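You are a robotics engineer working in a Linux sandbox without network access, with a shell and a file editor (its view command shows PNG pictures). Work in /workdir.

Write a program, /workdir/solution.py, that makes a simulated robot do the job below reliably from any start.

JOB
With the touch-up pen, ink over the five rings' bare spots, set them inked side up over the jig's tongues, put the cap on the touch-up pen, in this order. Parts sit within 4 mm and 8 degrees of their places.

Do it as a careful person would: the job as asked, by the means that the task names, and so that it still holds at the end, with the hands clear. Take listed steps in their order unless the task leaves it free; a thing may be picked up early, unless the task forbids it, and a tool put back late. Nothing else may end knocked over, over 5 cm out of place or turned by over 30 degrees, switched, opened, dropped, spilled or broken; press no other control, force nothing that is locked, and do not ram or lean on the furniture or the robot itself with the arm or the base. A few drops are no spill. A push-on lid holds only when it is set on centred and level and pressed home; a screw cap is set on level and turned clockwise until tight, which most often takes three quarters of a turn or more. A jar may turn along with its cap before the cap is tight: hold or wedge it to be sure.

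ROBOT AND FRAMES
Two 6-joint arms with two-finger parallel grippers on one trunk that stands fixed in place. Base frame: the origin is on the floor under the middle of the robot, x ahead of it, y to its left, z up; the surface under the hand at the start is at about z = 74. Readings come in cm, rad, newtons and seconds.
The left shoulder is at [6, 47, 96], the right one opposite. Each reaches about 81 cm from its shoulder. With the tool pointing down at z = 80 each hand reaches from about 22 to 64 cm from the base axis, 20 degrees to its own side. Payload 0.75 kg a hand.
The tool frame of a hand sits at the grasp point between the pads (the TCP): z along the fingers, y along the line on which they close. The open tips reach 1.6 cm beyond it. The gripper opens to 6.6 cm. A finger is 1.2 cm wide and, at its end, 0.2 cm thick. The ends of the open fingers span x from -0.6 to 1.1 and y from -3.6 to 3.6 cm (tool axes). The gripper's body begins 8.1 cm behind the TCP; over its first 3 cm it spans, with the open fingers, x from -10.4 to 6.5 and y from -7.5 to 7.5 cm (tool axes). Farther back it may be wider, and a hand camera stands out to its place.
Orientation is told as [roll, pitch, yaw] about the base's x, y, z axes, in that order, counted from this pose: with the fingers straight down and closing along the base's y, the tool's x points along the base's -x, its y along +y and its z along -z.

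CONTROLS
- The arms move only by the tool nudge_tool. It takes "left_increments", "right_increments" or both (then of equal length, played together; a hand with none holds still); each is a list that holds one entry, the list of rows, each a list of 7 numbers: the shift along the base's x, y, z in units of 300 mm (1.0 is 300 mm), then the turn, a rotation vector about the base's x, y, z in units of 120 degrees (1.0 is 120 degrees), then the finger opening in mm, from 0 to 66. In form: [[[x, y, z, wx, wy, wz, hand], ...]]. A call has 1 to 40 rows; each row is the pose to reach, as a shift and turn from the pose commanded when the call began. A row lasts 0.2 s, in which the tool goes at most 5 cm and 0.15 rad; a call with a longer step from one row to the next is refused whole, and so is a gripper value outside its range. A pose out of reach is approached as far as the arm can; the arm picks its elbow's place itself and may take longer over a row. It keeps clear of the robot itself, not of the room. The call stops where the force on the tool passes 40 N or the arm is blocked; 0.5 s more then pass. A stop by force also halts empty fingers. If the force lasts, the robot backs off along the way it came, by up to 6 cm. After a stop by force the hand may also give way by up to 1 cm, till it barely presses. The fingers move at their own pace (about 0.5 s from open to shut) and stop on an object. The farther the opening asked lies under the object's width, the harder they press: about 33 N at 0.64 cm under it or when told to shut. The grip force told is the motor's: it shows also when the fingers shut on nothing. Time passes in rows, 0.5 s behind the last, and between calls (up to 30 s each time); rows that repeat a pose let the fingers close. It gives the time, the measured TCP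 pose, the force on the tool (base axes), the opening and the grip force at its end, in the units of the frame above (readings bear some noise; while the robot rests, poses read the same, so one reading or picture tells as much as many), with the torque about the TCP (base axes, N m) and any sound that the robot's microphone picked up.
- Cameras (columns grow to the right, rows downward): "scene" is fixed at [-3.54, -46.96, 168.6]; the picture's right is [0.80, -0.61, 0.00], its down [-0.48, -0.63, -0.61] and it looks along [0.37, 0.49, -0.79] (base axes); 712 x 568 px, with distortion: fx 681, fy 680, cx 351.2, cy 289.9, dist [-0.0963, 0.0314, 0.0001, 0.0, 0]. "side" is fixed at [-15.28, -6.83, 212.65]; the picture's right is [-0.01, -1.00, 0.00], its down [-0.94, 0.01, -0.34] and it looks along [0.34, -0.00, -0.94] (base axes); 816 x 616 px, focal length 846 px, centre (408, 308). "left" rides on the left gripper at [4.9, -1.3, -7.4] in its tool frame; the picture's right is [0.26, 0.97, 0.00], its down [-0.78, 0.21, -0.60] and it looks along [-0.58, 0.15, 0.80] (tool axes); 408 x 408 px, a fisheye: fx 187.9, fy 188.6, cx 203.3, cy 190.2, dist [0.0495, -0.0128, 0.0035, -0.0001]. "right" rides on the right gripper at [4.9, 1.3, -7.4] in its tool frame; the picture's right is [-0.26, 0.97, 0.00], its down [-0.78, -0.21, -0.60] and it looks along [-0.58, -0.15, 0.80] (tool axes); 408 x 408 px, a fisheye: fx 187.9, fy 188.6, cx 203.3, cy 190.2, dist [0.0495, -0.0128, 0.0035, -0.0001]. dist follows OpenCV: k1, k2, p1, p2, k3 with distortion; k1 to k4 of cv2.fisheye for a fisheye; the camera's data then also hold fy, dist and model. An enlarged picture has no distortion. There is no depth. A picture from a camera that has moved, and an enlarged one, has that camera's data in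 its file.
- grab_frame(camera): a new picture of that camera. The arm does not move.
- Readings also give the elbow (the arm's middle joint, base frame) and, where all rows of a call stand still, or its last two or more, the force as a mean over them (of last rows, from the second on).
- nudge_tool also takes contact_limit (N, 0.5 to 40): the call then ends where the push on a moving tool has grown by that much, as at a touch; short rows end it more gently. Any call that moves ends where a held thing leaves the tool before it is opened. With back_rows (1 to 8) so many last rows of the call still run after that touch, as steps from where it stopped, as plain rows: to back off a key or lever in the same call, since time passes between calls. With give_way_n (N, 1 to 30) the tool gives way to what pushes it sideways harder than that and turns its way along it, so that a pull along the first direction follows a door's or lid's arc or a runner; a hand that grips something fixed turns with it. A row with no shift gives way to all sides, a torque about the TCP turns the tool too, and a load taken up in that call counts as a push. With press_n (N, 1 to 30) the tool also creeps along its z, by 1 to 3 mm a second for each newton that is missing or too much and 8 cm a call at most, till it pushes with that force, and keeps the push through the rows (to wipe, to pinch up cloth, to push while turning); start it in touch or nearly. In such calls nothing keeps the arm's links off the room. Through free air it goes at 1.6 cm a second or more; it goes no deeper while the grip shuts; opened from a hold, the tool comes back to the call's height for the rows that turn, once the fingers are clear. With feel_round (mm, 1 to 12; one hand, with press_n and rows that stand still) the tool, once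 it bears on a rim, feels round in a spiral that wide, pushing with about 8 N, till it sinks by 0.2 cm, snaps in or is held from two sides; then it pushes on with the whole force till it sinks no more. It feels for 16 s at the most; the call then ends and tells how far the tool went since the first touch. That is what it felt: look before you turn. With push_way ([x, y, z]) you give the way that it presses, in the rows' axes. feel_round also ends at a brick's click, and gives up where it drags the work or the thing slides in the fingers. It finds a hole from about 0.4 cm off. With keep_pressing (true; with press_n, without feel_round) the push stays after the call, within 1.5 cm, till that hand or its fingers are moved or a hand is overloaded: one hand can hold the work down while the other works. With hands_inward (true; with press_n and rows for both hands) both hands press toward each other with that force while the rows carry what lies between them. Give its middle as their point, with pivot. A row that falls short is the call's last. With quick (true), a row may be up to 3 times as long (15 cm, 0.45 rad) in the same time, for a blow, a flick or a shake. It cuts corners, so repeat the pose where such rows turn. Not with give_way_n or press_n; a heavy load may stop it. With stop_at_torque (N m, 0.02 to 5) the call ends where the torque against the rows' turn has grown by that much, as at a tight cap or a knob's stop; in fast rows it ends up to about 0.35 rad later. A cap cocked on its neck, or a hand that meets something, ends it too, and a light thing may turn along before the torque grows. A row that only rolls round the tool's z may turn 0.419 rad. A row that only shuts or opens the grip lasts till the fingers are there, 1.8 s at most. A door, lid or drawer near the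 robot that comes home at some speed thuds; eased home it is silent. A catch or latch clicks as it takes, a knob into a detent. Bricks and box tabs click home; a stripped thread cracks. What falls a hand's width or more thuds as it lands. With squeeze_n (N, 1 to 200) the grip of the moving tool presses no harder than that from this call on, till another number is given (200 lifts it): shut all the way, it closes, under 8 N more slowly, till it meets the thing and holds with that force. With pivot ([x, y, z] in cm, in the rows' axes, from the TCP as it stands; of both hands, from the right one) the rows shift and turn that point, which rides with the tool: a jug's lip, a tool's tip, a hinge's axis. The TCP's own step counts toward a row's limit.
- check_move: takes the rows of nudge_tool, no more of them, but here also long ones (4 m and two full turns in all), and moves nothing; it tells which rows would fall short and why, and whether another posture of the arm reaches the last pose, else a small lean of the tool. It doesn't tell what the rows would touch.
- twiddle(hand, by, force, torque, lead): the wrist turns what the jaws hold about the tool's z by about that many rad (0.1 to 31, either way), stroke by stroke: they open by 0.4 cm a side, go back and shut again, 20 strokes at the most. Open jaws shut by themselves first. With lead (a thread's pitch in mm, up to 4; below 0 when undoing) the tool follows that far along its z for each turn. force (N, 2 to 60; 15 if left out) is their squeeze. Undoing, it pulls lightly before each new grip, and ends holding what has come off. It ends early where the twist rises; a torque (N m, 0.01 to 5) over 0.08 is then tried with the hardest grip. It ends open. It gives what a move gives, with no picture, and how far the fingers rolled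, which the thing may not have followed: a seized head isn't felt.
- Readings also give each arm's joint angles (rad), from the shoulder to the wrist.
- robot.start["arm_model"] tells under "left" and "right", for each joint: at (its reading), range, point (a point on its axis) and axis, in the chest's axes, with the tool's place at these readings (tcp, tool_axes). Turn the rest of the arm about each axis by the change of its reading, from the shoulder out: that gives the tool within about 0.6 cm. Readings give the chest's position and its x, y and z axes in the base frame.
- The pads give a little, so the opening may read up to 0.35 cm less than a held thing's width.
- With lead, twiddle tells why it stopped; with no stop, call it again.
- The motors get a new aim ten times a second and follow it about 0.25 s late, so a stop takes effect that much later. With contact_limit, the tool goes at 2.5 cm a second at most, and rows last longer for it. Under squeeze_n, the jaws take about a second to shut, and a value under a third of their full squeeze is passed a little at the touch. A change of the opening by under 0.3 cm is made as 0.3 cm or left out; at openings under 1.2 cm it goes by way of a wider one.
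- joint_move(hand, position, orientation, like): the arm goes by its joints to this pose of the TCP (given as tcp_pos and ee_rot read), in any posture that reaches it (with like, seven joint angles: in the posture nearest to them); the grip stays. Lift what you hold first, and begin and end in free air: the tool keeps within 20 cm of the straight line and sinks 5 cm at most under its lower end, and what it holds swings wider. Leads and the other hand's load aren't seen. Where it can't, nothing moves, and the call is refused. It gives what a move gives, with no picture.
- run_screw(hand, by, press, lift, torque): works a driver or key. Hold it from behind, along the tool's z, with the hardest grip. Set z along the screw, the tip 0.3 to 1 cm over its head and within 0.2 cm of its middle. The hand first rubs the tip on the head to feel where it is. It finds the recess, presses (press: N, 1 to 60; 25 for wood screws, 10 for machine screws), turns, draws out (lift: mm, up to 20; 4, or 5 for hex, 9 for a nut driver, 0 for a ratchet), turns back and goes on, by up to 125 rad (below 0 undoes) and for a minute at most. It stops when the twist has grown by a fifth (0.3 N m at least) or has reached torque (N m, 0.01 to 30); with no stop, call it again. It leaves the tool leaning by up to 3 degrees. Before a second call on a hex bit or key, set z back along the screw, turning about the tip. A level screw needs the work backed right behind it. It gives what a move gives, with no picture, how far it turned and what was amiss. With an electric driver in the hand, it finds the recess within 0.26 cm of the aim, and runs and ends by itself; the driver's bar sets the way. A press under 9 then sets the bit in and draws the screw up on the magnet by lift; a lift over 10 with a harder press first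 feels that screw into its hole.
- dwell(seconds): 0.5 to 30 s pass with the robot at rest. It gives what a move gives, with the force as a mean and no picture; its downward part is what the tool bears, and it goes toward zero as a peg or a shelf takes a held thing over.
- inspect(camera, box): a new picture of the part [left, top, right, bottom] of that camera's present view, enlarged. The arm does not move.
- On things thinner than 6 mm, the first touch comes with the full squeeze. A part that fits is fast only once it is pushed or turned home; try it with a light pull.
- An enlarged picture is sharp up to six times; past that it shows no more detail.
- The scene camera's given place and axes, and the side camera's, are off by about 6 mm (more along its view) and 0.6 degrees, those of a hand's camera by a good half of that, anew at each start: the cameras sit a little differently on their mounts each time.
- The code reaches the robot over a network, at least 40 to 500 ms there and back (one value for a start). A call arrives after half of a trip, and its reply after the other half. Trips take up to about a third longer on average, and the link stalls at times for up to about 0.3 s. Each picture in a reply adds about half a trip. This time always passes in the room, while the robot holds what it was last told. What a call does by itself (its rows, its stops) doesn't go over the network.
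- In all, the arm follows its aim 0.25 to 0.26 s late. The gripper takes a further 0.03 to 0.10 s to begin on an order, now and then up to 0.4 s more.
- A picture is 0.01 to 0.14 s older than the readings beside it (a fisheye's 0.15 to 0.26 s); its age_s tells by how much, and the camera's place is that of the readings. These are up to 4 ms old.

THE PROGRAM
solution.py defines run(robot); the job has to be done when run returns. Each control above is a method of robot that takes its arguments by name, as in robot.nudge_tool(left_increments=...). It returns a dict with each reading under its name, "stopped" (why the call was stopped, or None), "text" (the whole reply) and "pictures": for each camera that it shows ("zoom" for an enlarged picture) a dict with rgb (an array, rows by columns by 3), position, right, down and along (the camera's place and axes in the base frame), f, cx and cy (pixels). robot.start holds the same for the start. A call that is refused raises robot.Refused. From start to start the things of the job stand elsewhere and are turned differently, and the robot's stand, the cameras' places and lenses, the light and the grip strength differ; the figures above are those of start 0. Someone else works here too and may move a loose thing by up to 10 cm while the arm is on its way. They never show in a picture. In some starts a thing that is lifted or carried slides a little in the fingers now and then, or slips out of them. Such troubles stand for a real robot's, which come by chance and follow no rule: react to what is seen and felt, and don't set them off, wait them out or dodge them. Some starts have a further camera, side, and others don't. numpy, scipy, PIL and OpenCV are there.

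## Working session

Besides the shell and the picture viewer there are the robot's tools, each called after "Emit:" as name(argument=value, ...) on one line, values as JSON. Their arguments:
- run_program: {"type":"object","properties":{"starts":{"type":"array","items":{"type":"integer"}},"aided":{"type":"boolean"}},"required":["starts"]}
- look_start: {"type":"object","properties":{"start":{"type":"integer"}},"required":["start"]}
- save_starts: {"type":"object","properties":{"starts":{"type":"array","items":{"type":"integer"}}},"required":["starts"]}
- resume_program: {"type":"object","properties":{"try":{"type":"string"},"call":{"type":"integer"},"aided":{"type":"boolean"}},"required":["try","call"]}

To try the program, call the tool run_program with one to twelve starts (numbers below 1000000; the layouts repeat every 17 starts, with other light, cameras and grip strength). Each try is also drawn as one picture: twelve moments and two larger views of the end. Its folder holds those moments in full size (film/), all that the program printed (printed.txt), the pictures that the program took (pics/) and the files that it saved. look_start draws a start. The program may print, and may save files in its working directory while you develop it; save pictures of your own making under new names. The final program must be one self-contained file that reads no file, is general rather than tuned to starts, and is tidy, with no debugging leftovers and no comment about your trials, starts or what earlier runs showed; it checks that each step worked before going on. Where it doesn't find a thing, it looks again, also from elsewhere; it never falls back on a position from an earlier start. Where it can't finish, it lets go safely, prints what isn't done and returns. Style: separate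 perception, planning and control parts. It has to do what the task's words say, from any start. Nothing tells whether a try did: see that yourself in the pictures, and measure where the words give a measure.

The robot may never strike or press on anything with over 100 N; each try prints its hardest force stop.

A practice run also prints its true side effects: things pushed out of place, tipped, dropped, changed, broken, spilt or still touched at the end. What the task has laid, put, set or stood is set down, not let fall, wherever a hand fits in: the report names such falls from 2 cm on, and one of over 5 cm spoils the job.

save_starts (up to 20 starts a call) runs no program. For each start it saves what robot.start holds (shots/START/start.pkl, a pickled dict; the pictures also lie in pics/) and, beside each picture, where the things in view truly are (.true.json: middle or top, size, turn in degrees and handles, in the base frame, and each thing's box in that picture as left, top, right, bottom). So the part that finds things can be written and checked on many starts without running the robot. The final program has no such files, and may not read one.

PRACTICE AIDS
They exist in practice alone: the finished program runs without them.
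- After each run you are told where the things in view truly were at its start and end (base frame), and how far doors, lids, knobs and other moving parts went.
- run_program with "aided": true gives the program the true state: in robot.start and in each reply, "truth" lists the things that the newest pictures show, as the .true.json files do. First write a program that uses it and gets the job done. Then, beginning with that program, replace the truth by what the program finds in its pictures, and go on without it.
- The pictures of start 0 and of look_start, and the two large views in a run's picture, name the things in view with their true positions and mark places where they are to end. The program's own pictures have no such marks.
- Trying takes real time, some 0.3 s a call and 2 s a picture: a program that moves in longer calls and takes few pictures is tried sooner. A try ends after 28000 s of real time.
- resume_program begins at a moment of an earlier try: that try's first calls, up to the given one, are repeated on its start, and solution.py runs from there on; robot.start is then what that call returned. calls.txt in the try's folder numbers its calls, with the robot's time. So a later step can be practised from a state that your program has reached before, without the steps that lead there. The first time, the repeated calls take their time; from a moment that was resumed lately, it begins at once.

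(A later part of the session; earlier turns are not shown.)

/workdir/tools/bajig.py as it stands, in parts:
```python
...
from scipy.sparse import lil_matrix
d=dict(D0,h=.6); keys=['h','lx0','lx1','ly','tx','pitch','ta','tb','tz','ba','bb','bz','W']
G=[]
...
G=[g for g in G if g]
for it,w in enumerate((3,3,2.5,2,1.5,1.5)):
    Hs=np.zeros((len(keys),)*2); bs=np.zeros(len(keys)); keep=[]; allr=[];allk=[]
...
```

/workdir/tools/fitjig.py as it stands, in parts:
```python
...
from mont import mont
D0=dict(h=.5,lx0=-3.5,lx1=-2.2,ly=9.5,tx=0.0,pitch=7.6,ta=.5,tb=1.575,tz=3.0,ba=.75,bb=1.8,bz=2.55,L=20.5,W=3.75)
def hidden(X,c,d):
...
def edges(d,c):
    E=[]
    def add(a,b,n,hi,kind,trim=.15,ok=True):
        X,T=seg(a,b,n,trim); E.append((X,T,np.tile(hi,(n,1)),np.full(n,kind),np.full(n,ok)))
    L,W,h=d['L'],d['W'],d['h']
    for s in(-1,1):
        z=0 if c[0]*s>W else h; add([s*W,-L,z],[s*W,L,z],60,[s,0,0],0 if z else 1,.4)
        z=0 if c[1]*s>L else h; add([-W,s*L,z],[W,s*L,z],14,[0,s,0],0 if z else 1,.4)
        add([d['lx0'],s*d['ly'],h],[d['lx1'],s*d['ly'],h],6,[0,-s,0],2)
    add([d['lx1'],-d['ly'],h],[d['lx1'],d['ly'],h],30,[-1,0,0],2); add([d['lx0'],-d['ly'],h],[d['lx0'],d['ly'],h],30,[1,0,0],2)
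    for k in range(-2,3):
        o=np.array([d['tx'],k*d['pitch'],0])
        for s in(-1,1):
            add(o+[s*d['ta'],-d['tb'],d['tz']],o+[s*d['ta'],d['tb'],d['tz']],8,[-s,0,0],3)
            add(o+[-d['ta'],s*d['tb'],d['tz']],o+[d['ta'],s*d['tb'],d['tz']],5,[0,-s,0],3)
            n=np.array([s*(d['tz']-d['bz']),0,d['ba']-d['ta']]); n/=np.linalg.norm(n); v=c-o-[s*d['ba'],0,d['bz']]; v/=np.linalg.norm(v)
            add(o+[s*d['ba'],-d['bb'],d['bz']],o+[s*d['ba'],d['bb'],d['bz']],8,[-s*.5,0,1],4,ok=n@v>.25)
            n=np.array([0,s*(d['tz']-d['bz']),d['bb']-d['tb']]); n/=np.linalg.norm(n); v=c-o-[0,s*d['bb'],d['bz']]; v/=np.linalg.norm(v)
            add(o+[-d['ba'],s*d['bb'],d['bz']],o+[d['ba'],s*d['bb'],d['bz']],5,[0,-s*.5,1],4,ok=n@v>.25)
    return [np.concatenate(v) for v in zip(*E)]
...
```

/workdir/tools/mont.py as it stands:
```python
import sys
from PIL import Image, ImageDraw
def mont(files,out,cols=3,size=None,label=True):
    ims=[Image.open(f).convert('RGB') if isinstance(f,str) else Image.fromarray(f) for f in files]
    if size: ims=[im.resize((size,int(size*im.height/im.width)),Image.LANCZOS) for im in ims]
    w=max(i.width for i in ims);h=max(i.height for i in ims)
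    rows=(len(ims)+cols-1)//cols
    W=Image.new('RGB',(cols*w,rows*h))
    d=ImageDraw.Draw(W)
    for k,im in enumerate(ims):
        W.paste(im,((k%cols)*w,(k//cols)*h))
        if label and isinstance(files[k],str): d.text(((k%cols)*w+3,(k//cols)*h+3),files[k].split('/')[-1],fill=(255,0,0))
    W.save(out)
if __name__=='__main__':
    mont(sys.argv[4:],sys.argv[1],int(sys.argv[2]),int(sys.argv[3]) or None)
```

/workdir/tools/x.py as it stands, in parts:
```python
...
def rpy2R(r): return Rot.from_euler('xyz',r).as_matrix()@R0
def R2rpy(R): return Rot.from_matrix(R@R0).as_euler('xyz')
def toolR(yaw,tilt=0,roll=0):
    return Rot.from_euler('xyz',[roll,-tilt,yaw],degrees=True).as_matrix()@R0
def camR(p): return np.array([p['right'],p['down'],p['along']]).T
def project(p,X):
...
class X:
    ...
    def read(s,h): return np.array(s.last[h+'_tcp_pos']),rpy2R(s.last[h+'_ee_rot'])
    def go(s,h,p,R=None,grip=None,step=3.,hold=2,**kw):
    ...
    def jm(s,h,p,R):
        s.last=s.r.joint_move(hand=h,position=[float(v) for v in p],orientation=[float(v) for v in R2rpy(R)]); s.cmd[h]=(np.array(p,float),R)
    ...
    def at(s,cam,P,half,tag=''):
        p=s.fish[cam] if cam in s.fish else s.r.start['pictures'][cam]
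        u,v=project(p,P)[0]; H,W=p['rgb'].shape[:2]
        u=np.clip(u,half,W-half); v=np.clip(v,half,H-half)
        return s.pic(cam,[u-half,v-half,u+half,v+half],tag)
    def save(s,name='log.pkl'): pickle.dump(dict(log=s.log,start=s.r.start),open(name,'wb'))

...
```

View /tmp/m.png

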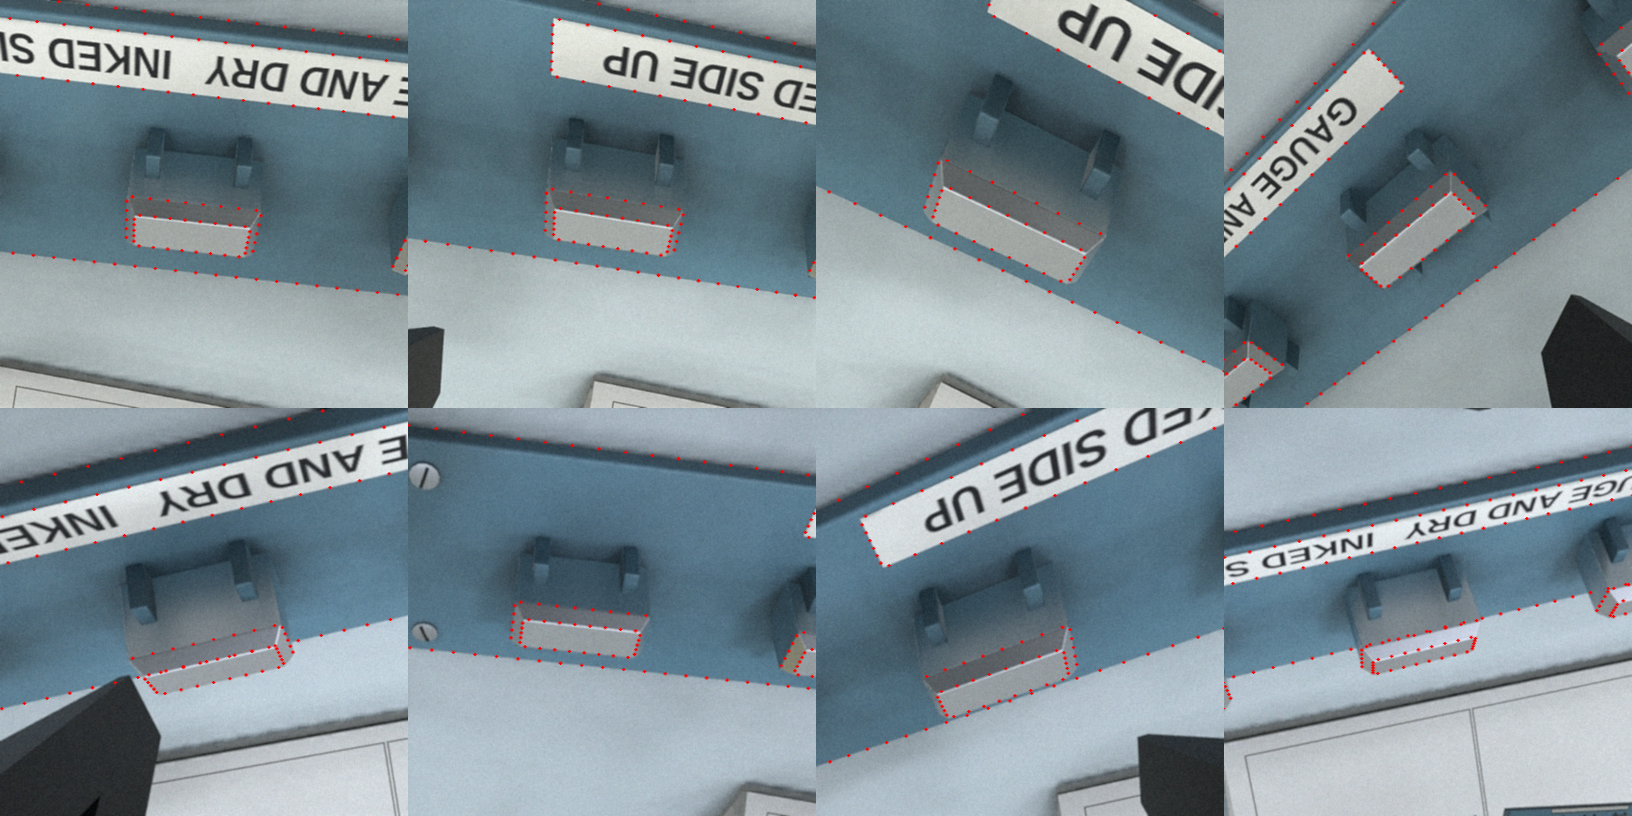

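```bash
cd /workdir; python3 - <<'EOF'
import re
s=open('tools/fitjig.py').read()
s=s.replace("D0=dict(h=.5,lx0=-3.5,lx1=-2.2,ly=9.5,tx=0.0,pitch=7.6,ta=.5,tb=1.575,tz=3.0,ba=.75,bb=1.8,bz=2.55,L=20.5,W=3.75)",
"D0=dict(h=.6,lx0=-3.55,lx1=-2.22,ly=9.51,tx=0.15,pitch=7.6,ta=.515,tb=1.555,tz=3.0,ba=.755,bb=1.8,bz=2.62,L=20.5,W=3.75,rb=.1)")
s=s.replace("""        z=0 if c[0]*s>W else h; add([s*W,-L,z],[s*W,L,z],60,[s,0,0],0 if z else 1,.4)
        z=0 if c[1]*s>L else h; add([-W,s*L,z],[W,s*L,z],14,[0,s,0],0 if z else 1,.4)
""","""        rb=d['rb']
        for ax,half,oth,n in((0,W,L,60),(1,L,W,14)):
            near=c[ax]*s>half; a=np.arctan2(half-c[ax]*s,c[2]); u=half-rb+rb*np.cos(a); z=(rb if near else h-rb)+rb*np.sin(a)
            A=np.array([0,0,z]);B=A.copy();A[ax]=B[ax]=s*u;A[1-ax]=-oth;B[1-ax]=oth; add(A,B,n,np.eye(3)[ax]*s,int(near),.4)
""").replace("v=c-X\n","v=c-X+1e-9\n")
open('tools/fitjig.py','w').write(s)
s=open('tools/bajig.py').read()
s=s.replace("keys=['h','lx0','lx1','ly','tx','pitch','ta','tb','tz','ba','bb','bz','W']","keys=['h','lx0','lx1','ly','tx','L','ta','tb','tz','ba','bb','bz','W','rb']").replace("(3,3,2.5,2,1.5,1.5)","(3,2.5,2,1.5,1.5,1.5,1.5,1.5)")
s+="\npickle.dump([{k:v for k,v in g.items() if k!='pics'} for g in G],open('/tmp/G.pkl','wb'))\n"
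open('tools/bajig.py','w').write(s)
EOF
python3 tools/bajig.py | tail -3
cat > tools/kin.py <<'EOF'
import sys; sys.path.insert(0,'/workdir/tools')
from x import *
from scipy.optimize import least_squares
np.set_printoptions(precision=2,suppress=True,linewidth=170)
def fk(m,q,chest):
    R=np.eye(3);t=np.zeros(3); ax=[];pt=[]
    for i in range(7):
        a=np.array(m['axis'][i]);o=np.array(m['point'][i])
        if not a.any(): ax.append(a);pt.append(o); continue
        a=a/np.linalg.norm(a); ax.append(R@a); pt.append(R@o+t+chest)
        Q=Rot.from_rotvec(a*(q[i]-m['at'][i])).as_matrix(); t=t+R@(o-Q@o); R=R@Q
    return R@m['tcp']+t+chest,R@Rot.from_matrix(np.array(m['tool_axes']).T).as_matrix(),np.array(ax),np.array(pt)
if __name__=='__main__':
  G=pickle.load(open('/tmp/G.pkl','rb'))
  for run in ('005_start0','005_start5','005_start15'):
    D=pickle.load(open(f'/workdir/runs/{run}/log.pkl','rb')); L=D['log']; S=D['start']
    J=np.array([t for t in S['truth'] if t['name']=='drying jig'][0]['centre']); J[2]=74
    for h in('left','right'):
        E=[(L[g['k']],g) for g in G if g['run']==run and L[g['k']]['cam']==h]
        m=S['arm_model'][h]; ch=np.array(S['chest position'])
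        rows=[]
        for e,g in E:
            q=np.array(e['read'][h+'_joint angles']); p,R,ax,pt=fk(m,q,ch)
            pr=np.array(e['read'][h+'_tcp_pos']); Rr=rpy2R(e['read'][h+'_ee_rot'])
            Rc=Rr.T@camR(e['pic']); tc=Rr.T@(e['pic']['position']-pr)
            Rt=g['R']@Rc.T; ptrue=g['c']+J-Rt@tc
            pcmd,Rcmd=e['cmd'][h]
            rows.append(dict(q=q,ax=ax,pt=pt,pr=pr,Rr=Rr,Rt=Rt,ptrue=ptrue))
            if run=='005_start0' and len(rows)<9: print(h,q,'fk',p-pr,np.degrees(Rot.from_matrix(R@Rr.T).as_rotvec()),'cmd',pr-pcmd,'true',ptrue-pr,np.degrees(Rot.from_matrix(Rt@Rr.T).as_rotvec()),tc)
        def design(r,mode):
            cols=[]; pr=r['pr']
            jc=[np.r_[np.cross(r['ax'][i],pr-r['pt'][i]),r['ax'][i]] for i in range(7)]
            cols+=[np.r_[r['Rr'][:,i],0,0,0] for i in range(3)]+[np.r_[0,0,0,r['Rr'][:,i]]*.01745 for i in range(3)]
            if 'j' in mode: cols+=[jc[i]*.01745 for i in(0,1,3,4,5)]
            if 'b' in mode: cols+=[np.eye(6)[i] for i in range(3)]
            if 'g' in mode:
                com=pr-r['Rr'][:,2]*12
                for i in(1,3,4,5): cols.append(jc[i]*.01745*np.cross(com-r['pt'][i],[0,0,-1])@r['ax'][i]/10 if 0 else jc[i]*.01745*(np.cross(com-r['pt'][i],[0,0,-1])@r['ax'][i])/10)
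            return np.array(cols).T
        y=np.array([np.r_[r['ptrue']-r['pr'],Rot.from_matrix(r['Rt']@r['Rr'].T).as_rotvec()] for r in rows])
        W=np.array([1,1,1,10,10,10.])
        print(run,h,len(rows),'raw std',y.std(0)*[10,10,10,57,57,57])
        for mode in('','j','jb','jbg'):
            A=np.array([design(r,mode) for r in rows])
            o=least_squares(lambda v:np.r_[((A@v-y)*W).ravel(),v*.01],np.zeros(A.shape[2]),loss='soft_l1',f_scale=.05)
            res=(A@o.x-y)*[10,10,10,57,57,57]
            print('   ',mode,np.median(np.abs(res),0)*1.48,o.x)
EOF
python3 tools/kin.py
```

```text
{'h': 0.695, 'lx0': -3.57, 'lx1': -2.248, 'ly': 9.508, 'tx': 0.146, 'L': 20.525, 'ta': 0.511, 'tb': 1.556, 'tz': 3.015, 'ba': 0.754, 'bb': 1.801, 'bz': 2.646, 'W': 3.787, 'rb': 0.259} {0: 0.1, 1: 0.08, 2: 0.3, 3: 0.29, 10: 0.06, 11: 0.24, 12: 0.23, 13: 0.17, 14: 0.26}
{'h': 0.695, 'lx0': -3.571, 'lx1': -2.249, 'ly': 9.508, 'tx': 0.146, 'L': 20.525, 'ta': 0.511, 'tb': 1.556, 'tz': 3.016, 'ba': 0.754, 'bb': 1.801, 'bz': 2.646, 'W': 3.787, 'rb': 0.26} {0: 0.09, 1: 0.08, 2: 0.3, 3: 0.29, 10: 0.06, 11: 0.23, 12: 0.22, 13: 0.17, 14: 0.26}
{'h': 0.695, 'lx0': -3.571, 'lx1': -2.249, 'ly': 9.508, 'tx': 0.145, 'L': 20.525, 'ta': 0.511, 'tb': 1.556, 'tz': 3.016, 'ba': 0.754, 'bb': 1.801, 'bz': 2.646, 'W': 3.787, 'rb': 0.261} {0: 0.09, 1: 0.08, 2: 0.3, 3: 0.29, 10: 0.06, 11: 0.23, 12: 0.21, 13: 0.16, 14: 0.26}
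left [ 0.95  0.06  0.    2.23 -0.72  0.67  1.53] fk [-0.    0.1  -0.01] [0.04 0.11 0.16] cmd [-0.13  0.24  1.04] true [ 0.03 -0.02  0.66] [-0.11  0.32  1.33] [ 4.79 -1.33 -7.37]
left [ 0.95  0.51  0.    1.57 -0.31  0.61  0.4 ] fk [ 0.01  0.02 -0.04] [-0.01  0.03  0.06] cmd [-0.24  0.24  0.78] true [-0.23  0.2   0.31] [-0.15  0.19  1.3 ] [ 4.8  -1.28 -7.33]
left [ 0.93  0.74  0.    1.12 -0.05  1.08  0.7 ] fk [0.07 0.   0.01] [ 0.07 -0.11  0.  ] cmd [-0.26  0.35  0.73] true [-0.19  0.13  0.44] [ 0.36 -0.01  1.41] [ 4.78 -1.32 -7.34]
left [ 0.64  0.47  0.    1.73  0.74  0.87 -1.56] fk [0.01 0.01 0.02] [-0.01  0.08  0.01] cmd [-0.21  0.29  0.89] true [-0.18  0.28  0.2 ] [0.22 1.14 0.53] [ 4.85 -1.19 -7.4 ]
left [ 0.98  0.4   0.    1.85 -0.9   0.7   1.81] fk [0.02 0.02 0.02] [-0.02 -0.03  0.05] cmd [-0.07  0.31  0.92] true [-0.15 -0.07  0.44] [-0.46 -0.64  1.17] [ 4.81 -1.34 -7.3 ]
left [ 0.75  0.38  0.    1.73  0.26  1.1  -1.22] fk [0.07 0.04 0.  ] [-0.01 -0.08  0.04] cmd [-0.04  0.28  0.9 ] true [0.08 0.32 0.32] [0.59 0.49 1.05] [ 4.85 -1.2  -7.38]
left [ 1.07  0.55  0.    1.47 -0.5   0.89  1.14] fk [-0.03  0.   -0.07] [ 0.07  0.02 -0.  ] cmd [-0.16  0.44  0.78] true [-0.23  0.03  0.46] [-0.2  -0.43  1.44] [ 4.81 -1.3  -7.32]
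left [ 1.19  0.69  0.    1.24 -0.47  0.72  0.97] fk [ 0.02 -0.01  0.03] [-0.03  0.03 -0.05] cmd [-0.14  0.2   0.67] true [-0.1   0.1   0.84] [0.11 1.39 1.83] [ 4.77 -1.26 -7.3 ]
005_start0 left 27 raw std [1.19 1.67 2.07 0.4  0.69 0.32]
     [1.16 0.74 1.81 0.31 0.67 0.15] [-0.   -0.04 -0.53 -0.31  0.01 -1.3 ]
    j [0.56 0.38 1.13 0.18 0.21 0.09] [ 0.12 -0.05 -0.43  0.12 -0.02 -1.75  0.14  0.13 -0.44 -0.62  0.84]
    jb [0.45 0.32 1.01 0.16 0.17 0.06] [ 0.15 -0.06 -0.36  0.08 -0.08 -1.86  0.24  0.16 -0.32 -0.61  0.73  0.1   0.03  0.17]
    jbg [0.45 0.35 1.13 0.12 0.13 0.06] [ 0.14 -0.06 -0.36  0.09 -0.08 -1.85  0.24  0.41 -0.21 -0.61  0.75  0.06  0.08  0.22 -0.01 -0.11  0.03  0.13]
right [ 1.22  0.38  0.    1.82 -0.63  0.75  1.46] fk [ 0.   -0.02  0.03] [ 0.09 -0.04  0.04] cmd [-0.04 -0.3   0.39] true [-0.38  0.24  0.02] [ 1.99  1.15 -0.37] [ 4.87  1.28 -7.32]
right [ 0.92  0.41  0.    1.85  0.59  0.41 -1.02] fk [ 0.01 -0.03 -0.03] [-0.04  0.16 -0.02] cmd [-0.28 -0.09  0.34] true [0.54 0.17 0.82] [ 1.36  0.84 -1.9 ] [ 4.92  1.24 -7.3 ]
right [ 1.25  0.88  0.    1.09 -0.64  1.11  1.64] fk [ 0.07 -0.04 -0.  ] [-0.09 -0.02 -0.05] cmd [-0.16 -0.22 -0.11] true [-0.35  0.16 -0.15] [ 1.88  0.91 -0.01] [ 4.88  1.28 -7.3 ]
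right [ 0.85  0.36  0.    1.74 -0.22  0.76  0.48] fk [ 0.03  0.   -0.01] [ 0.01 -0.08  0.01] cmd [-0.12  0.18  0.28] true [0.05 0.32 0.23] [ 2.33  0.43 -0.72] [ 4.85  1.3  -7.28]
right [ 1.15  0.56  0.    1.52 -0.5   1.05  1.54] fk [0.04 0.02 0.02] [-0.03 -0.11  0.14] cmd [-0.07 -0.25  0.15] true [-0.35  0.33  0.55] [ 2.46  2.68 -0.07] [ 4.85  1.3  -7.28]
right [ 0.77  0.44  0.    1.84  0.98  0.64 -1.64] fk [ 0.05 -0.06  0.  ] [ 0.01  0.01 -0.14] cmd [-0.27 -0.07  0.29] true [0.61 0.12 0.47] [ 1.04 -0.09 -1.97] [ 4.93  1.24 -7.35]
right [ 1.23  0.93  0.    0.99 -0.68  1.    1.43] fk [ 0.06 -0.04 -0.01] [-0.    0.02 -0.02] cmd [-0.14 -0.26 -0.06] true [-0.17  0.12 -0.03] [1.94 1.43 0.31] [ 4.88  1.27 -7.29]
right [0.95 0.36 0.   1.84 0.14 0.7  0.05] fk [0.03 0.03 0.05] [ 0.07 -0.06 -0.05] cmd [-0.08 -0.14  0.18] true [0.24 0.47 0.5 ] [ 2.17  0.93 -1.33] [ 4.86  1.24 -7.31]
005_start0 right 28 raw std [3.07 2.43 2.54 0.42 0.84 0.71]
     [2.83 2.91 3.24 0.92 1.48 0.48] [-0.03  0.15 -0.25 -1.63  0.59  1.14]
    j [0.78 1.02 0.83 0.13 0.45 0.09] [-0.12 -0.13 -0.09 -0.31 -0.03 -0.05 -0.17 -0.35  0.46  1.79 -1.49]
    jb [0.55 0.35 0.93 0.15 0.3  0.1 ] [-0.17 -0.11 -0.04 -0.46  0.1  -0.55 -0.73  0.35 -0.44  1.73 -1.52 -0.67 -0.05  0.2 ]
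    jbg [0.52 0.35 0.87 0.13 0.28 0.11] [-0.17 -0.11 -0.05 -0.47  0.13 -0.56 -0.74  0.47 -0.49  1.73 -1.51 -0.69 -0.07  0.2  -0.01 -0.01 -0.14 -0.09]
005_start5 left 28 raw std [4.31 3.89 3.24 1.16 1.77 1.3 ]
     [4.14 2.59 3.79 0.96 2.94 0.66] [ 0.09 -0.43 -0.63  2.06 -0.36  2.1 ]
    j [0.52 1.07 1.27 0.28 0.46 0.16] [-0.15 -0.07 -0.54 -0.13 -0.45  3.56 -0.15 -0.73  1.28  2.26 -2.59]
    jb [0.34 0.5  0.56 0.14 0.29 0.16] [-0.22 -0.13 -0.39 -0.06 -0.22  4.05 -0.69  0.1   0.19  2.19 -2.7  -0.79  0.12  0.25]
    jbg [0.44 0.47 0.65 0.15 0.26 0.14] [-0.23 -0.13 -0.43 -0.05 -0.18  4.06 -0.71  0.21 -0.37  2.18 -2.72 -0.8   0.1   0.2  -0.03  0.23 -0.21 -0.39]
005_start5 right 28 raw std [1.31 1.65 2.86 0.49 0.53 0.46]
     [1.45 1.69 2.91 0.77 0.51 0.76] [-0.22 -0.34 -0.08 -0.52  1.33  1.26]
    j [0.51 0.82 1.38 0.19 0.27 0.13] [-0.19  0.01 -0.07 -0.05 -0.07 -0.67 -0.82 -0.26  0.24  2.23 -0.03]
    jb [0.49 0.43 0.92 0.17 0.26 0.12] [-0.25  0.05  0.05  0.04 -0.05 -0.77 -0.89  0.64 -0.54  2.34 -0.29 -0.25 -0.31  0.53]
    jbg [0.39 0.3  0.85 0.14 0.3  0.15] [-0.27  0.06 -0.07  0.02  0.01 -0.73 -0.85  0.26 -0.31  2.29 -0.05 -0.19 -0.31  0.31  0.05 -0.09  0.02 -0.61]
005_start15 left 28 raw std [1.32 1.87 2.92 0.92 0.89 0.72]
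     [1.77 2.22 2.02 0.94 0.71 0.77] [-0.07  0.42 -0.17  0.16  2.6   0.71]
    j [0.5  0.41 0.99 0.21 0.26 0.12] [-0.   -0.09 -0.17  0.16  0.54  3.29 -1.07  0.09 -0.59  2.72  1.45]
    jb [0.44 0.37 0.93 0.18 0.23 0.11] [ 0.02 -0.09 -0.16  0.04  0.53  2.97 -0.73 -0.13 -0.34  2.7   1.44  0.3   0.17 -0.06]
    jbg [0.49 0.28 0.73 0.12 0.24 0.13] [ 0.02 -0.09 -0.18  0.06  0.54  2.98 -0.77  0.35 -0.9   2.69  1.46  0.27  0.15 -0.02 -0.07  0.17 -0.2  -0.3 ]
005_start15 right 28 raw std [2.88 8.8  3.91 0.96 1.16 0.64]
     [0.82 1.14 1.16 0.39 0.71 0.3 ] [-0.73 -0.16  0.33  0.94 -0.29 -5.54]
    j [0.61 0.53 0.42 0.12 0.15 0.09] [-0.67 -0.29  0.35  0.49  0.24 -4.34  0.44  0.23 -0.26 -1.43  0.17]
    jb [0.34 0.42 0.53 0.13 0.13 0.07] [-0.59 -0.29  0.52  0.53  0.11 -4.11  0.63  0.25  0.06 -1.43 -0.04  0.22 -0.07  0.38]
    jbg [0.41 0.4  0.4  0.09 0.17 0.08] [-0.6  -0.29  0.46  0.5   0.17 -4.12  0.61  0.62  0.02 -1.42  0.03  0.17 -0.08  0.37 -0.04 -0.05 -0.28 -0.28]
```

```bash
cd /workdir; cat >> tools/x.py <<'EOF'

IDX=[0,1,3,4,5,6]
class Kin:
    def __init__(s,S,h):
        m=S['arm_model'][h]; ch=np.array([0,0,96.])
        s.at=np.array(m['at'])[IDX]; s.ax=np.array(m['axis'])[IDX]; s.ax/=np.linalg.norm(s.ax,axis=1)[:,None]; s.pt=np.array(m['point'])[IDX]+ch
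        s.tcp=m['tcp']+ch; s.R=Rot.from_matrix(np.array(m['tool_axes']).T).as_matrix()
    def fk(s,q):
        R=np.eye(3);t=np.zeros(3);A=[];P=[]
        for a,o,d in zip(s.ax,s.pt,q-s.at):
            A.append(R@a);P.append(R@o+t); Q=cv2.Rodrigues(a*d)[0]; t=t+R@(o-Q@o); R=R@Q
        p=R@s.tcp+t; A=np.array(A)
        return p,R@s.R,np.r_[np.cross(A,p-np.array(P)).T,A.T]
    def ik(s,p,R,q):
        q=np.array(q,float)
        for _ in range(60):
            a,B,J=s.fk(q); e=np.r_[p-a,Rot.from_matrix(R@B.T).as_rotvec()]
            if np.abs(e).max()<1e-7: break
            d=np.linalg.solve(J,e); q+=d*min(1,.3/np.abs(d).max())
        return q
EOF
cat > solution.py <<'EOF'
import sys; sys.path.insert(0,'/workdir/tools')
from x import *
def run(robot):
    x=X(robot); h='right'; K=Kin(robot.start,h); out=[]
    rd=lambda: np.array(x.last[h+'_joint angles'])[IDX]
    x.go('left',[25,45,105],toolR(0))
    for n,(p,R) in enumerate((([56,0,92],toolR(0,45)),([35,-20,98],toolR(20,10)))):
        x.jm(h,p,R); q0=K.ik(np.array(p,float),R,rd())
        seq=np.r_[np.arange(0,10),np.arange(10,-10,-1),np.arange(-10,11),[10]*4]
        for k in seq:
            q=q0+k*np.array([.003,.003,-.004,.008,.006,.006])
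            a,B,_=K.fk(q); x.rows(h,[(a,B)])
            out.append((n,q,rd(),x.last[h+'_wrist_force'],x.last[h+'_torque'],x.last['time_s'],x.last[h+'_tcp_pos']))
        if n==0:
            p0,R0_=x.cmd[h]
            for d in np.arange(0,8,.5):
                t=p0+np.array([.7,.7,0])*d; w=np.linalg.norm(t-19.97*R0_[:,2]-[6,-47,96])
                print(round(w,2),robot.check_move(right_increments=[[[float(v) for v in (*((t-p0)/30),0,0,0,66)]]])['text'])
    pickle.dump(out,open('sweep.pkl','wb'))
    # contact
    x.jm(h,[33,-8,80],toolR(30,0)); x.go(h,[33,-8,80],grip=0,hold=3)
    for k in range(3):
        x.go(h,[33,-8,76-k*2],step=.5,hold=0,contact_limit=4.); print(x.last['text'][:0],x.last[h+'_tcp_pos'],x.last[h+'_wrist_force'],x.cmd[h][0],rd())
        if x.last['stopped']: print(x.last['text']); break
    x.cmd[h]=x.read(h); x.go(h,x.cmd[h][0]+[0,0,0]); print(x.last[h+'_tcp_pos'],x.last[h+'_wrist_force'],x.cmd[h][0])
    x.go(h,x.cmd[h][0]+[0,0,5]); print(x.last[h+'_tcp_pos'],x.last[h+'_ee_rot'],x.last[h+'_wrist_force'],x.cmd[h][0],R2rpy(x.cmd[h][1]))
    x.jm(h,[33,-8,80],toolR(30,0)); print(x.last[h+'_tcp_pos'])
    for z in np.arange(77,70,-.5):
        x.go(h,[33,-8,z],hold=2); print(z,x.last[h+'_tcp_pos'],x.last[h+'_ee_rot'],x.last.get(h+'_mean force'),x.last[h+'_torque'])
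    x.go(h,[33,-8,100],grip=66)
    # outline of the gripper, seen by the side camera
    c=robot.start['pictures']['side']['position']; P=np.array([30,-15,115.]); v=(P-c)/np.linalg.norm(P-c)
    z=np.array([.6,.8,0]); z-=v*(z@v); z/=np.linalg.norm(z)
    for R in (np.c_[v,np.cross(z,v),z],np.c_[np.cross(v,z),v,z],np.c_[np.cross(-v,z),-v,z]):
        try:
            x.jm(h,P+z*8,R); x.go(h,P+z*8,R); x.at('side',P,150,'hand'); x.at('side',P+z*7,55,'tip')
        except robot.Refused as e: print(e)
    x.save()
EOF
```

```text
(no output)
```

Emit:
run_program(starts=[0])

```text
start 0: the program ran to its end; ended at 135 s after 154 calls; force stops 2, the hardest at 45 N; side effects: none; picture: runs/006_start0/film.png
truly, at the start (base frame, cm): touch-up pen middle [40.3, -33.3, 81.7], turned -101.0 degrees; drying jig middle [43.4, 4.0, 75.5], turned -90.0 degrees; coated ring middle [32.3, 22.8, 74.2], turned -115.0 degrees; coated ring middle [33.2, -17.9, 74.2], turned -4.0 degrees; coated ring middle [33.6, 5.6, 74.2], turned 152.0 degrees; coated ring middle [26.1, -3.3, 74.2], turned -51.0 degrees; coated ring middle [26.0, -19.6, 74.2], turned -13.0 degrees; pen holder middle [41.1, -30.1, 77.3], turned -101.0 degrees; pen cap middle [41.6, -27.2, 76.5], turned -101.0 degrees; ring bundle middle [39.6, -64.0, 76.1], turned -75.0 degrees
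truly, at the end (base frame, cm): touch-up pen middle [40.3, -33.3, 81.7], turned -101.0 degrees; drying jig middle [43.4, 4.0, 75.5], turned -90.0 degrees; coated ring middle [32.3, 22.8, 74.2], turned -115.0 degrees; coated ring middle [33.2, -17.9, 74.2], turned -4.0 degrees; coated ring middle [33.6, 5.6, 74.2], turned 152.0 degrees; coated ring middle [26.1, -3.3, 74.2], turned -51.0 degrees; coated ring middle [26.0, -19.6, 74.2], turned -13.0 degrees; pen cap middle [41.6, -27.2, 76.5], turned -101.0 degrees; pen holder middle [41.1, -30.1, 77.3], turned -101.0 degrees; raw slider middle [28.9, 74.5, 76.5], turned -90.0 degrees; raw rectangle ring middle [33.2, 74.5, 76.5], turned -90.0 degrees; raw d-ring middle [37.5, 74.5, 76.6], turned -90.0 degrees; drying leaflet middle [65.4, 16.3, 87.3], turned -97.0 degrees; raw rectangle ring middle [41.8, 74.5, 76.5], turned -90.0 degrees
4, 75.59]
right_ee_rot: [-0.009, 0.016, 0.52]
right_wrist_force: [-0.8, -1.1, 0.0]
right_torque: [0.04, -0.03, 0.04]
right_gripper_width: 0.0
right_grasp_force: 26.0
right_joint angles: [0.963, 0.721, 0.0, 1.536, -0.002, 0.902, 0.443]
right_elbow: [19.9, -26.98, 114.58]
right joints allow a turn about the tool's z of: [2.618, -3.491]
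chest position: [0.02, -0.0, 96.01]
chest axes: [[1.0, 0.0, 0.0], [0.0, 1.0, 0.0], [0.0, 0.0, 1.0]]
stopped in row 2 (right hand): the force on the tool changed by as much as was asked; the commanded pose now lies on the row's line, as far along as the tool got
[32.88, -8.37, 75.59] [1.4, 0.1, 0.0] [32.9  -8.34 75.59]
[32.48, -8.94, 79.39] [-0.024, 0.045, 0.52] [-0.5, 0.1, -3.5] [32.9  -8.34 80.59] [-0.009  0.016  0.52 ]
[32.86, -8.39, 79.4]
77.0 [32.98, -8.18, 76.74] [-0.005, 0.005, 0.52] [0.6, 0.75, 0.88] [-0.09, 0.06, -0.01]
76.5 [32.96, -8.21, 76.2] [-0.005, 0.007, 0.52] [0.24, 0.26, 1.16] [-0.06, 0.02, -0.05]
76.0 [32.94, -8.24, 75.69] [-0.005, 0.007, 0.52] [0.28, -0.15, 1.24] [-0.03, 0.04, -0.04]
75.5 [32.95, -8.21, 75.59] [-0.005, 0.005, 0.522] [-1.11, -3.39, 10.83] [-0.12, 0.14, 0.04]
75.0 [32.96, -8.21, 75.59] [-0.005, 0.005, 0.522] [-4.42, -7.77, 19.35] [-0.28, 0.28, -0.02]
74.5 [32.97, -8.2, 75.59] [-0.005, 0.004, 0.522] [-7.82, -13.28, 27.86] [-0.43, 0.43, 0.06]
stopped stopped in row 3 (right hand): the force on the tool passed its limit at 45 N (the readings are from after the stop); the commanded pose is now the measured one
74.0 [32.97, -7.99, 75.6] [-0.002, -0.003, 0.522] [-10.99, -17.82, 34.02] [0.05, -0.05, -0.01]
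73.5 [33.01, -7.95, 75.59] [0.0, -0.007, 0.522] [0.25, 0.45, 4.39] [-0.07, 0.12, -0.02]
73.0 [33.02, -7.94, 75.59] [0.0, -0.007, 0.522] [-3.5, -3.11, 14.48] [-0.24, 0.21, 0.0]
72.5 [33.04, -7.94, 75.59] [0.002, -0.009, 0.522] [-5.84, -6.91, 20.53] [-0.37, 0.32, -0.01]
72.0 [33.04, -7.92, 75.59] [0.002, -0.009, 0.522] [-9.9, -12.26, 29.1] [-0.49, 0.4, 0.0]
stopped stopped in row 3 (right hand): the force on the tool passed its limit at 44 N (the readings are from after the stop); the commanded pose is now the measured one
71.5 [33.02, -7.95, 75.59] [0.0, -0.009, 0.522] [-12.57, -15.99, 32.29] [-0.06, 0.1, 0.03]
71.0 [33.03, -7.95, 75.59] [0.002, -0.009, 0.522] [-2.51, -3.49, 10.94] [-0.23, 0.24, 0.03]
70.5 [33.03, -7.93, 75.59] [0.002, -0.01, 0.522] [-6.68, -7.8, 19.29] [-0.38, 0.33, 0.06]
it found no way there; nothing moved
it found no way there; nothing moved
it found no way there; nothing moved
```

```bash
cd /workdir; d=$(ls -d runs/* | tail -1); echo $d; grep -v "^left_\|^chest" $d/printed.txt | cut -c1-200; cat > tools/sweep.py <<'EOF'
import sys; sys.path.insert(0,'/workdir/tools')
from x import *
np.set_printoptions(precision=1,suppress=True,linewidth=170)
d=sys.argv[1]
o=pickle.load(open(d+'/sweep.pkl','rb')); S=pickle.load(open(d+'/log.pkl','rb'))['start']; K=Kin(S,'right')
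im=np.full((600,1500,3),255,np.uint8)
for n in(0,1):
    r=[e for e in o if e[0]==n]; qc=np.array([e[1] for e in r]); q=np.array([e[2] for e in r])
    tau=np.array([K.fk(e[2])[2].T@np.r_[np.array(e[3])/100,e[4]] for e in r])
    print(qc[0]*57.3)
    for j in range(6):
        a=(qc[:,j]-qc[0,j]); b=q[:,j]-qc[0,j]
        P=np.c_[125+250*j+a*1500,150+300*n-b*1500].astype(int)
        cv2.line(im,(25+250*j,250+300*n),(225+250*j,50+300*n),(200,200,200))
        cv2.polylines(im,[P],False,(0,0,255)); [cv2.circle(im,tuple(map(int,p)),1,(255,0,0),-1) for p in P]
        e=qc[:,j]-q[:,j]; k=np.polyfit(e,tau[:,j],1)
        print(j,'e range mrad',np.round([e.min()*1e3,e.max()*1e3],1),'kp',np.round(k,2).tolist(),'res',np.std(tau[:,j]-np.polyval(k,e)).round(3))
Image.fromarray(im).save('/tmp/m.png')
EOF
python3 tools/sweep.py $d; python3 -c "
import sys; sys.path.insert(0,'tools')
from x import *
from mont import mont
L=pickle.load(open('$d/log.pkl','rb'))['log']; ims=[]
for e in L:
    p=e['pic']; t=np.array(e['read']['right_tcp_pos']); R=rpy2R(e['read']['right_ee_rot']); v=np.abs(p['along']@R); a=1 if v[0]>v[1] else 0
    res,zr,ar=(20,(3,-27),15) if e['tag']=='hand' else (75,(3,-5),4)
    Z,A=np.meshgrid(np.arange(zr[0],zr[1],-1/res),np.arange(ar,-ar,-1/res))
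    uv=project(p,(t+Z[...,None]*R[:,2]+A[...,None]*R[:,a]).reshape(-1,3)).reshape(*Z.shape,2).astype(np.float32)
    im=cv2.remap(p['rgb'],uv[...,0]-.5,uv[...,1]-.5,cv2.INTER_LINEAR); st=5 if res==20 else 1
    for k in range(-30,30,st):
        u=int((zr[0]-k)*res); w=int((ar-k)*res)
        if 0<=u<im.shape[1]: im[::3,u]=(255,255,0); cv2.putText(im,str(k),(u+2,12),0,.4,(255,0,0))
        if 0<=w<im.shape[0]: im[w,::3]=(255,255,0); cv2.putText(im,'xy'[a]+str(k),(2,w-2),0,.4,(255,0,0))
    ims.append(im)
mont(ims[::2]+ims[1::2],'/tmp/m2.png',len(ims)//2)
"
```

```text
runs/006_start0
60.15 every row is in reach
60.63 every row is in reach
61.11 right hand would fall short: row 1 (row 1: joint 2 at its end (1 is at the shoulder); short by 0.5 cm and 0.0 rad; no clear posture reaches the last pose from here; it does with the tool turned 
61.59 right hand would fall short: row 1 (row 1: joint 2 at its end (1 is at the shoulder); short by 1.0 cm and 0.0 rad; no clear posture reaches the last pose from here; it does with the tool turned 
62.08 right hand would fall short: row 1 (row 1: joint 2 at its end (1 is at the shoulder); short by 1.5 cm and 0.0 rad; no clear posture reaches the last pose from here; it does with the tool turned 
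62.56 right hand would fall short: row 1 (row 1: joint 2 at its end (1 is at the shoulder); short by 2.1 cm and 0.0 rad; no clear posture reaches the last pose from here; it does with the tool turned 
63.04 right hand would fall short: row 1 (row 1: joint 2 at its end (1 is at the shoulder); short by 2.5 cm and 0.0 rad; no clear posture reaches the last pose from here; it does with the tool turned 
63.53 right hand would fall short: row 1 (row 1: joint 2 at its end (1 is at the shoulder); short by 3.0 cm and 0.0 rad; no clear posture reaches the last pose from here; it does with the tool turned 
64.01 right hand would fall short: row 1 (row 1: joint 2 at its end (1 is at the shoulder); short by 3.5 cm and 0.0 rad; no clear posture reaches the last pose from here; it does with the tool turned 
64.49 right hand would fall short: row 1 (row 1: joint 2 at its end (1 is at the shoulder); short by 4.0 cm and 0.0 rad; no clear posture reaches the last pose from here; it does with the tool turned 
64.98 right hand would fall short: row 1 (row 1: joint 2 at its end (1 is at the shoulder); short by 4.5 cm and 0.0 rad; no clear posture reaches the last pose from here)
65.46 right hand would fall short: row 1 (row 1: joint 2 at its end (1 is at the shoulder); short by 5.0 cm and 0.0 rad; no clear posture reaches the last pose from here)
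65.95 right hand would fall short: row 1 (row 1: joint 2 at its end (1 is at the shoulder); short by 5.5 cm and 0.0 rad; no clear posture reaches the last pose from here)
66.43 right hand would fall short: row 1 (row 1: joint 2 at its end (1 is at the shoulder); short by 6.0 cm and 0.0 rad; no clear posture reaches the last pose from here)
66.92 right hand would fall short: row 1 (row 1: joint 2 at its end (1 is at the shoulder); short by 6.4 cm and 0.0 rad; no clear posture reaches the last pose from here)
67.4 right hand would fall short: row 1 (row 1: joint 2 at its end (1 is at the shoulder); short by 7.0 cm and 0.0 rad; no clear posture reaches the last pose from here)
 [32.91, -8.28, 75.68] [-0.3, 0.6, 1.0] [33. -8. 76.] [ 0.963  0.719  1.536 -0.002  0.902  0.443]
stopped stopped in row 2 (right hand): the force on the tool changed by as much as was asked; the commanded pose now lies on the row's line, as far along as the tool got
 [32.9, -8.34, 75.59] [-0.8, -1.1, 0.0] [33. -8. 74.] [ 0.963  0.721  1.536 -0.002  0.902  0.443]
time_s: 110.8
right_tcp_pos: [32.9, -8.34, 75.59]
right_ee_rot: [-0.009, 0.016, 0.52]
right_wrist_force: [-0.8, -1.1, 0.0]
right_torque: [0.04, -0.03, 0.04]
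right_gripper_width: 0.0
right_grasp_force: 26.0
right_joint angles: [0.963, 0.721, 0.0, 1.536, -0.002, 0.902, 0.443]
right_elbow: [19.9, -26.98, 114.58]
right joints allow a turn about the tool's z of: [2.618, -3.491]
stopped in row 2 (right hand): the force on the tool changed by as much as was asked; the commanded pose now lies on the row's line, as far along as the tool got
[32.88, -8.37, 75.59] [1.4, 0.1, 0.0] [32.9  -8.34 75.59]
[32.48, -8.94, 79.39] [-0.024, 0.045, 0.52] [-0.5, 0.1, -3.5] [32.9  -8.34 80.59] [-0.009  0.016  0.52 ]
[32.86, -8.39, 79.4]
77.0 [32.98, -8.18, 76.74] [-0.005, 0.005, 0.52] [0.6, 0.75, 0.88] [-0.09, 0.06, -0.01]
76.5 [32.96, -8.21, 76.2] [-0.005, 0.007, 0.52] [0.24, 0.26, 1.16] [-0.06, 0.02, -0.05]
76.0 [32.94, -8.24, 75.69] [-0.005, 0.007, 0.52] [0.28, -0.15, 1.24] [-0.03, 0.04, -0.04]
75.5 [32.95, -8.21, 75.59] [-0.005, 0.005, 0.522] [-1.11, -3.39, 10.83] [-0.12, 0.14, 0.04]
75.0 [32.96, -8.21, 75.59] [-0.005, 0.005, 0.522] [-4.42, -7.77, 19.35] [-0.28, 0.28, -0.02]
74.5 [32.97, -8.2, 75.59] [-0.005, 0.004, 0.522] [-7.82, -13.28, 27.86] [-0.43, 0.43, 0.06]
stopped stopped in row 3 (right hand): the force on the tool passed its limit at 45 N (the readings are from after the stop); the commanded pose is now the measured one
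74.0 [32.97, -7.99, 75.6] [-0.002, -0.003, 0.522] [-10.99, -17.82, 34.02] [0.05, -0.05, -0.01]
73.5 [33.01, -7.95, 75.59] [0.0, -0.007, 0.522] [0.25, 0.45, 4.39] [-0.07, 0.12, -0.02]
73.0 [33.02, -7.94, 75.59] [0.0, -0.007, 0.522] [-3.5, -3.11, 14.48] [-0.24, 0.21, 0.0]
72.5 [33.04, -7.94, 75.59] [0.002, -0.009, 0.522] [-5.84, -6.91, 20.53] [-0.37, 0.32, -0.01]
72.0 [33.04, -7.92, 75.59] [0.002, -0.009, 0.522] [-9.9, -12.26, 29.1] [-0.49, 0.4, 0.0]
stopped stopped in row 3 (right hand): the force on the tool passed its limit at 44 N (the readings are from after the stop); the commanded pose is now the measured one
71.5 [33.02, -7.95, 75.59] [0.0, -0.009, 0.522] [-12.57, -15.99, 32.29] [-0.06, 0.1, 0.03]
71.0 [33.03, -7.95, 75.59] [0.002, -0.009, 0.522] [-2.51, -3.49, 10.94] [-0.23, 0.24, 0.03]
70.5 [33.03, -7.93, 75.59] [0.002, -0.01, 0.522] [-6.68, -7.8, 19.29] [-0.38, 0.33, 0.06]
it found no way there; nothing moved
it found no way there; nothing moved
it found no way there; nothing moved
[ 52.6  61.2  27.2 -38.   65.9  60.5]
0 e range mrad [-5.2  4.8] kp [-163.58, 0.03] res 0.61
1 e range mrad [-60.8  -1.8] kp [-1.99, 0.23] res 0.444
2 e range mrad [-32.9  23.1] kp [10.71, 0.35] res 0.671
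3 e range mrad [-14.6   6.4] kp [-11.36, -0.02] res 0.121
4 e range mrad [-18.8  13.2] kp [-15.23, 0.2] res 0.891
5 e range mrad [-11.8  12.2] kp [-0.93, 0.0] res 0.024
[ 45.1   3.1 102.4  -4.6  65.6  26.6]
0 e range mrad [-5.1  5.9] kp [-14.26, -0.02] res 0.226
1 e range mrad [-34.7   0.3] kp [8.47, 0.3] res 0.278
2 e range mrad [-18.4   3.6] kp [-119.84, -0.72] res 0.494
3 e range mrad [-7.5  7.5] kp [-10.66, -0.02] res 0.088
4 e range mrad [-9.6  9.4] kp [56.91, 0.08] res 0.433
5 e range mrad [-8.6  7.4] kp [-2.43, -0.0] res 0.022Traceback (most recent call last):
  File "<string>", line 17, in <module>
    mont(ims[::2]+ims[1::2],'/tmp/m2.png',len(ims)//2)
    ~~~~^^^^^^^^^^^^^^^^^^^^^^^^^^^^^^^^^^^^^^^^^^^^^^
  File "/workdir/tools/mont.py", line 6, in mont
    w=max(i.width for i in ims);h=max(i.height for i in ims)
ValueError: max() iterable argument is empty
```

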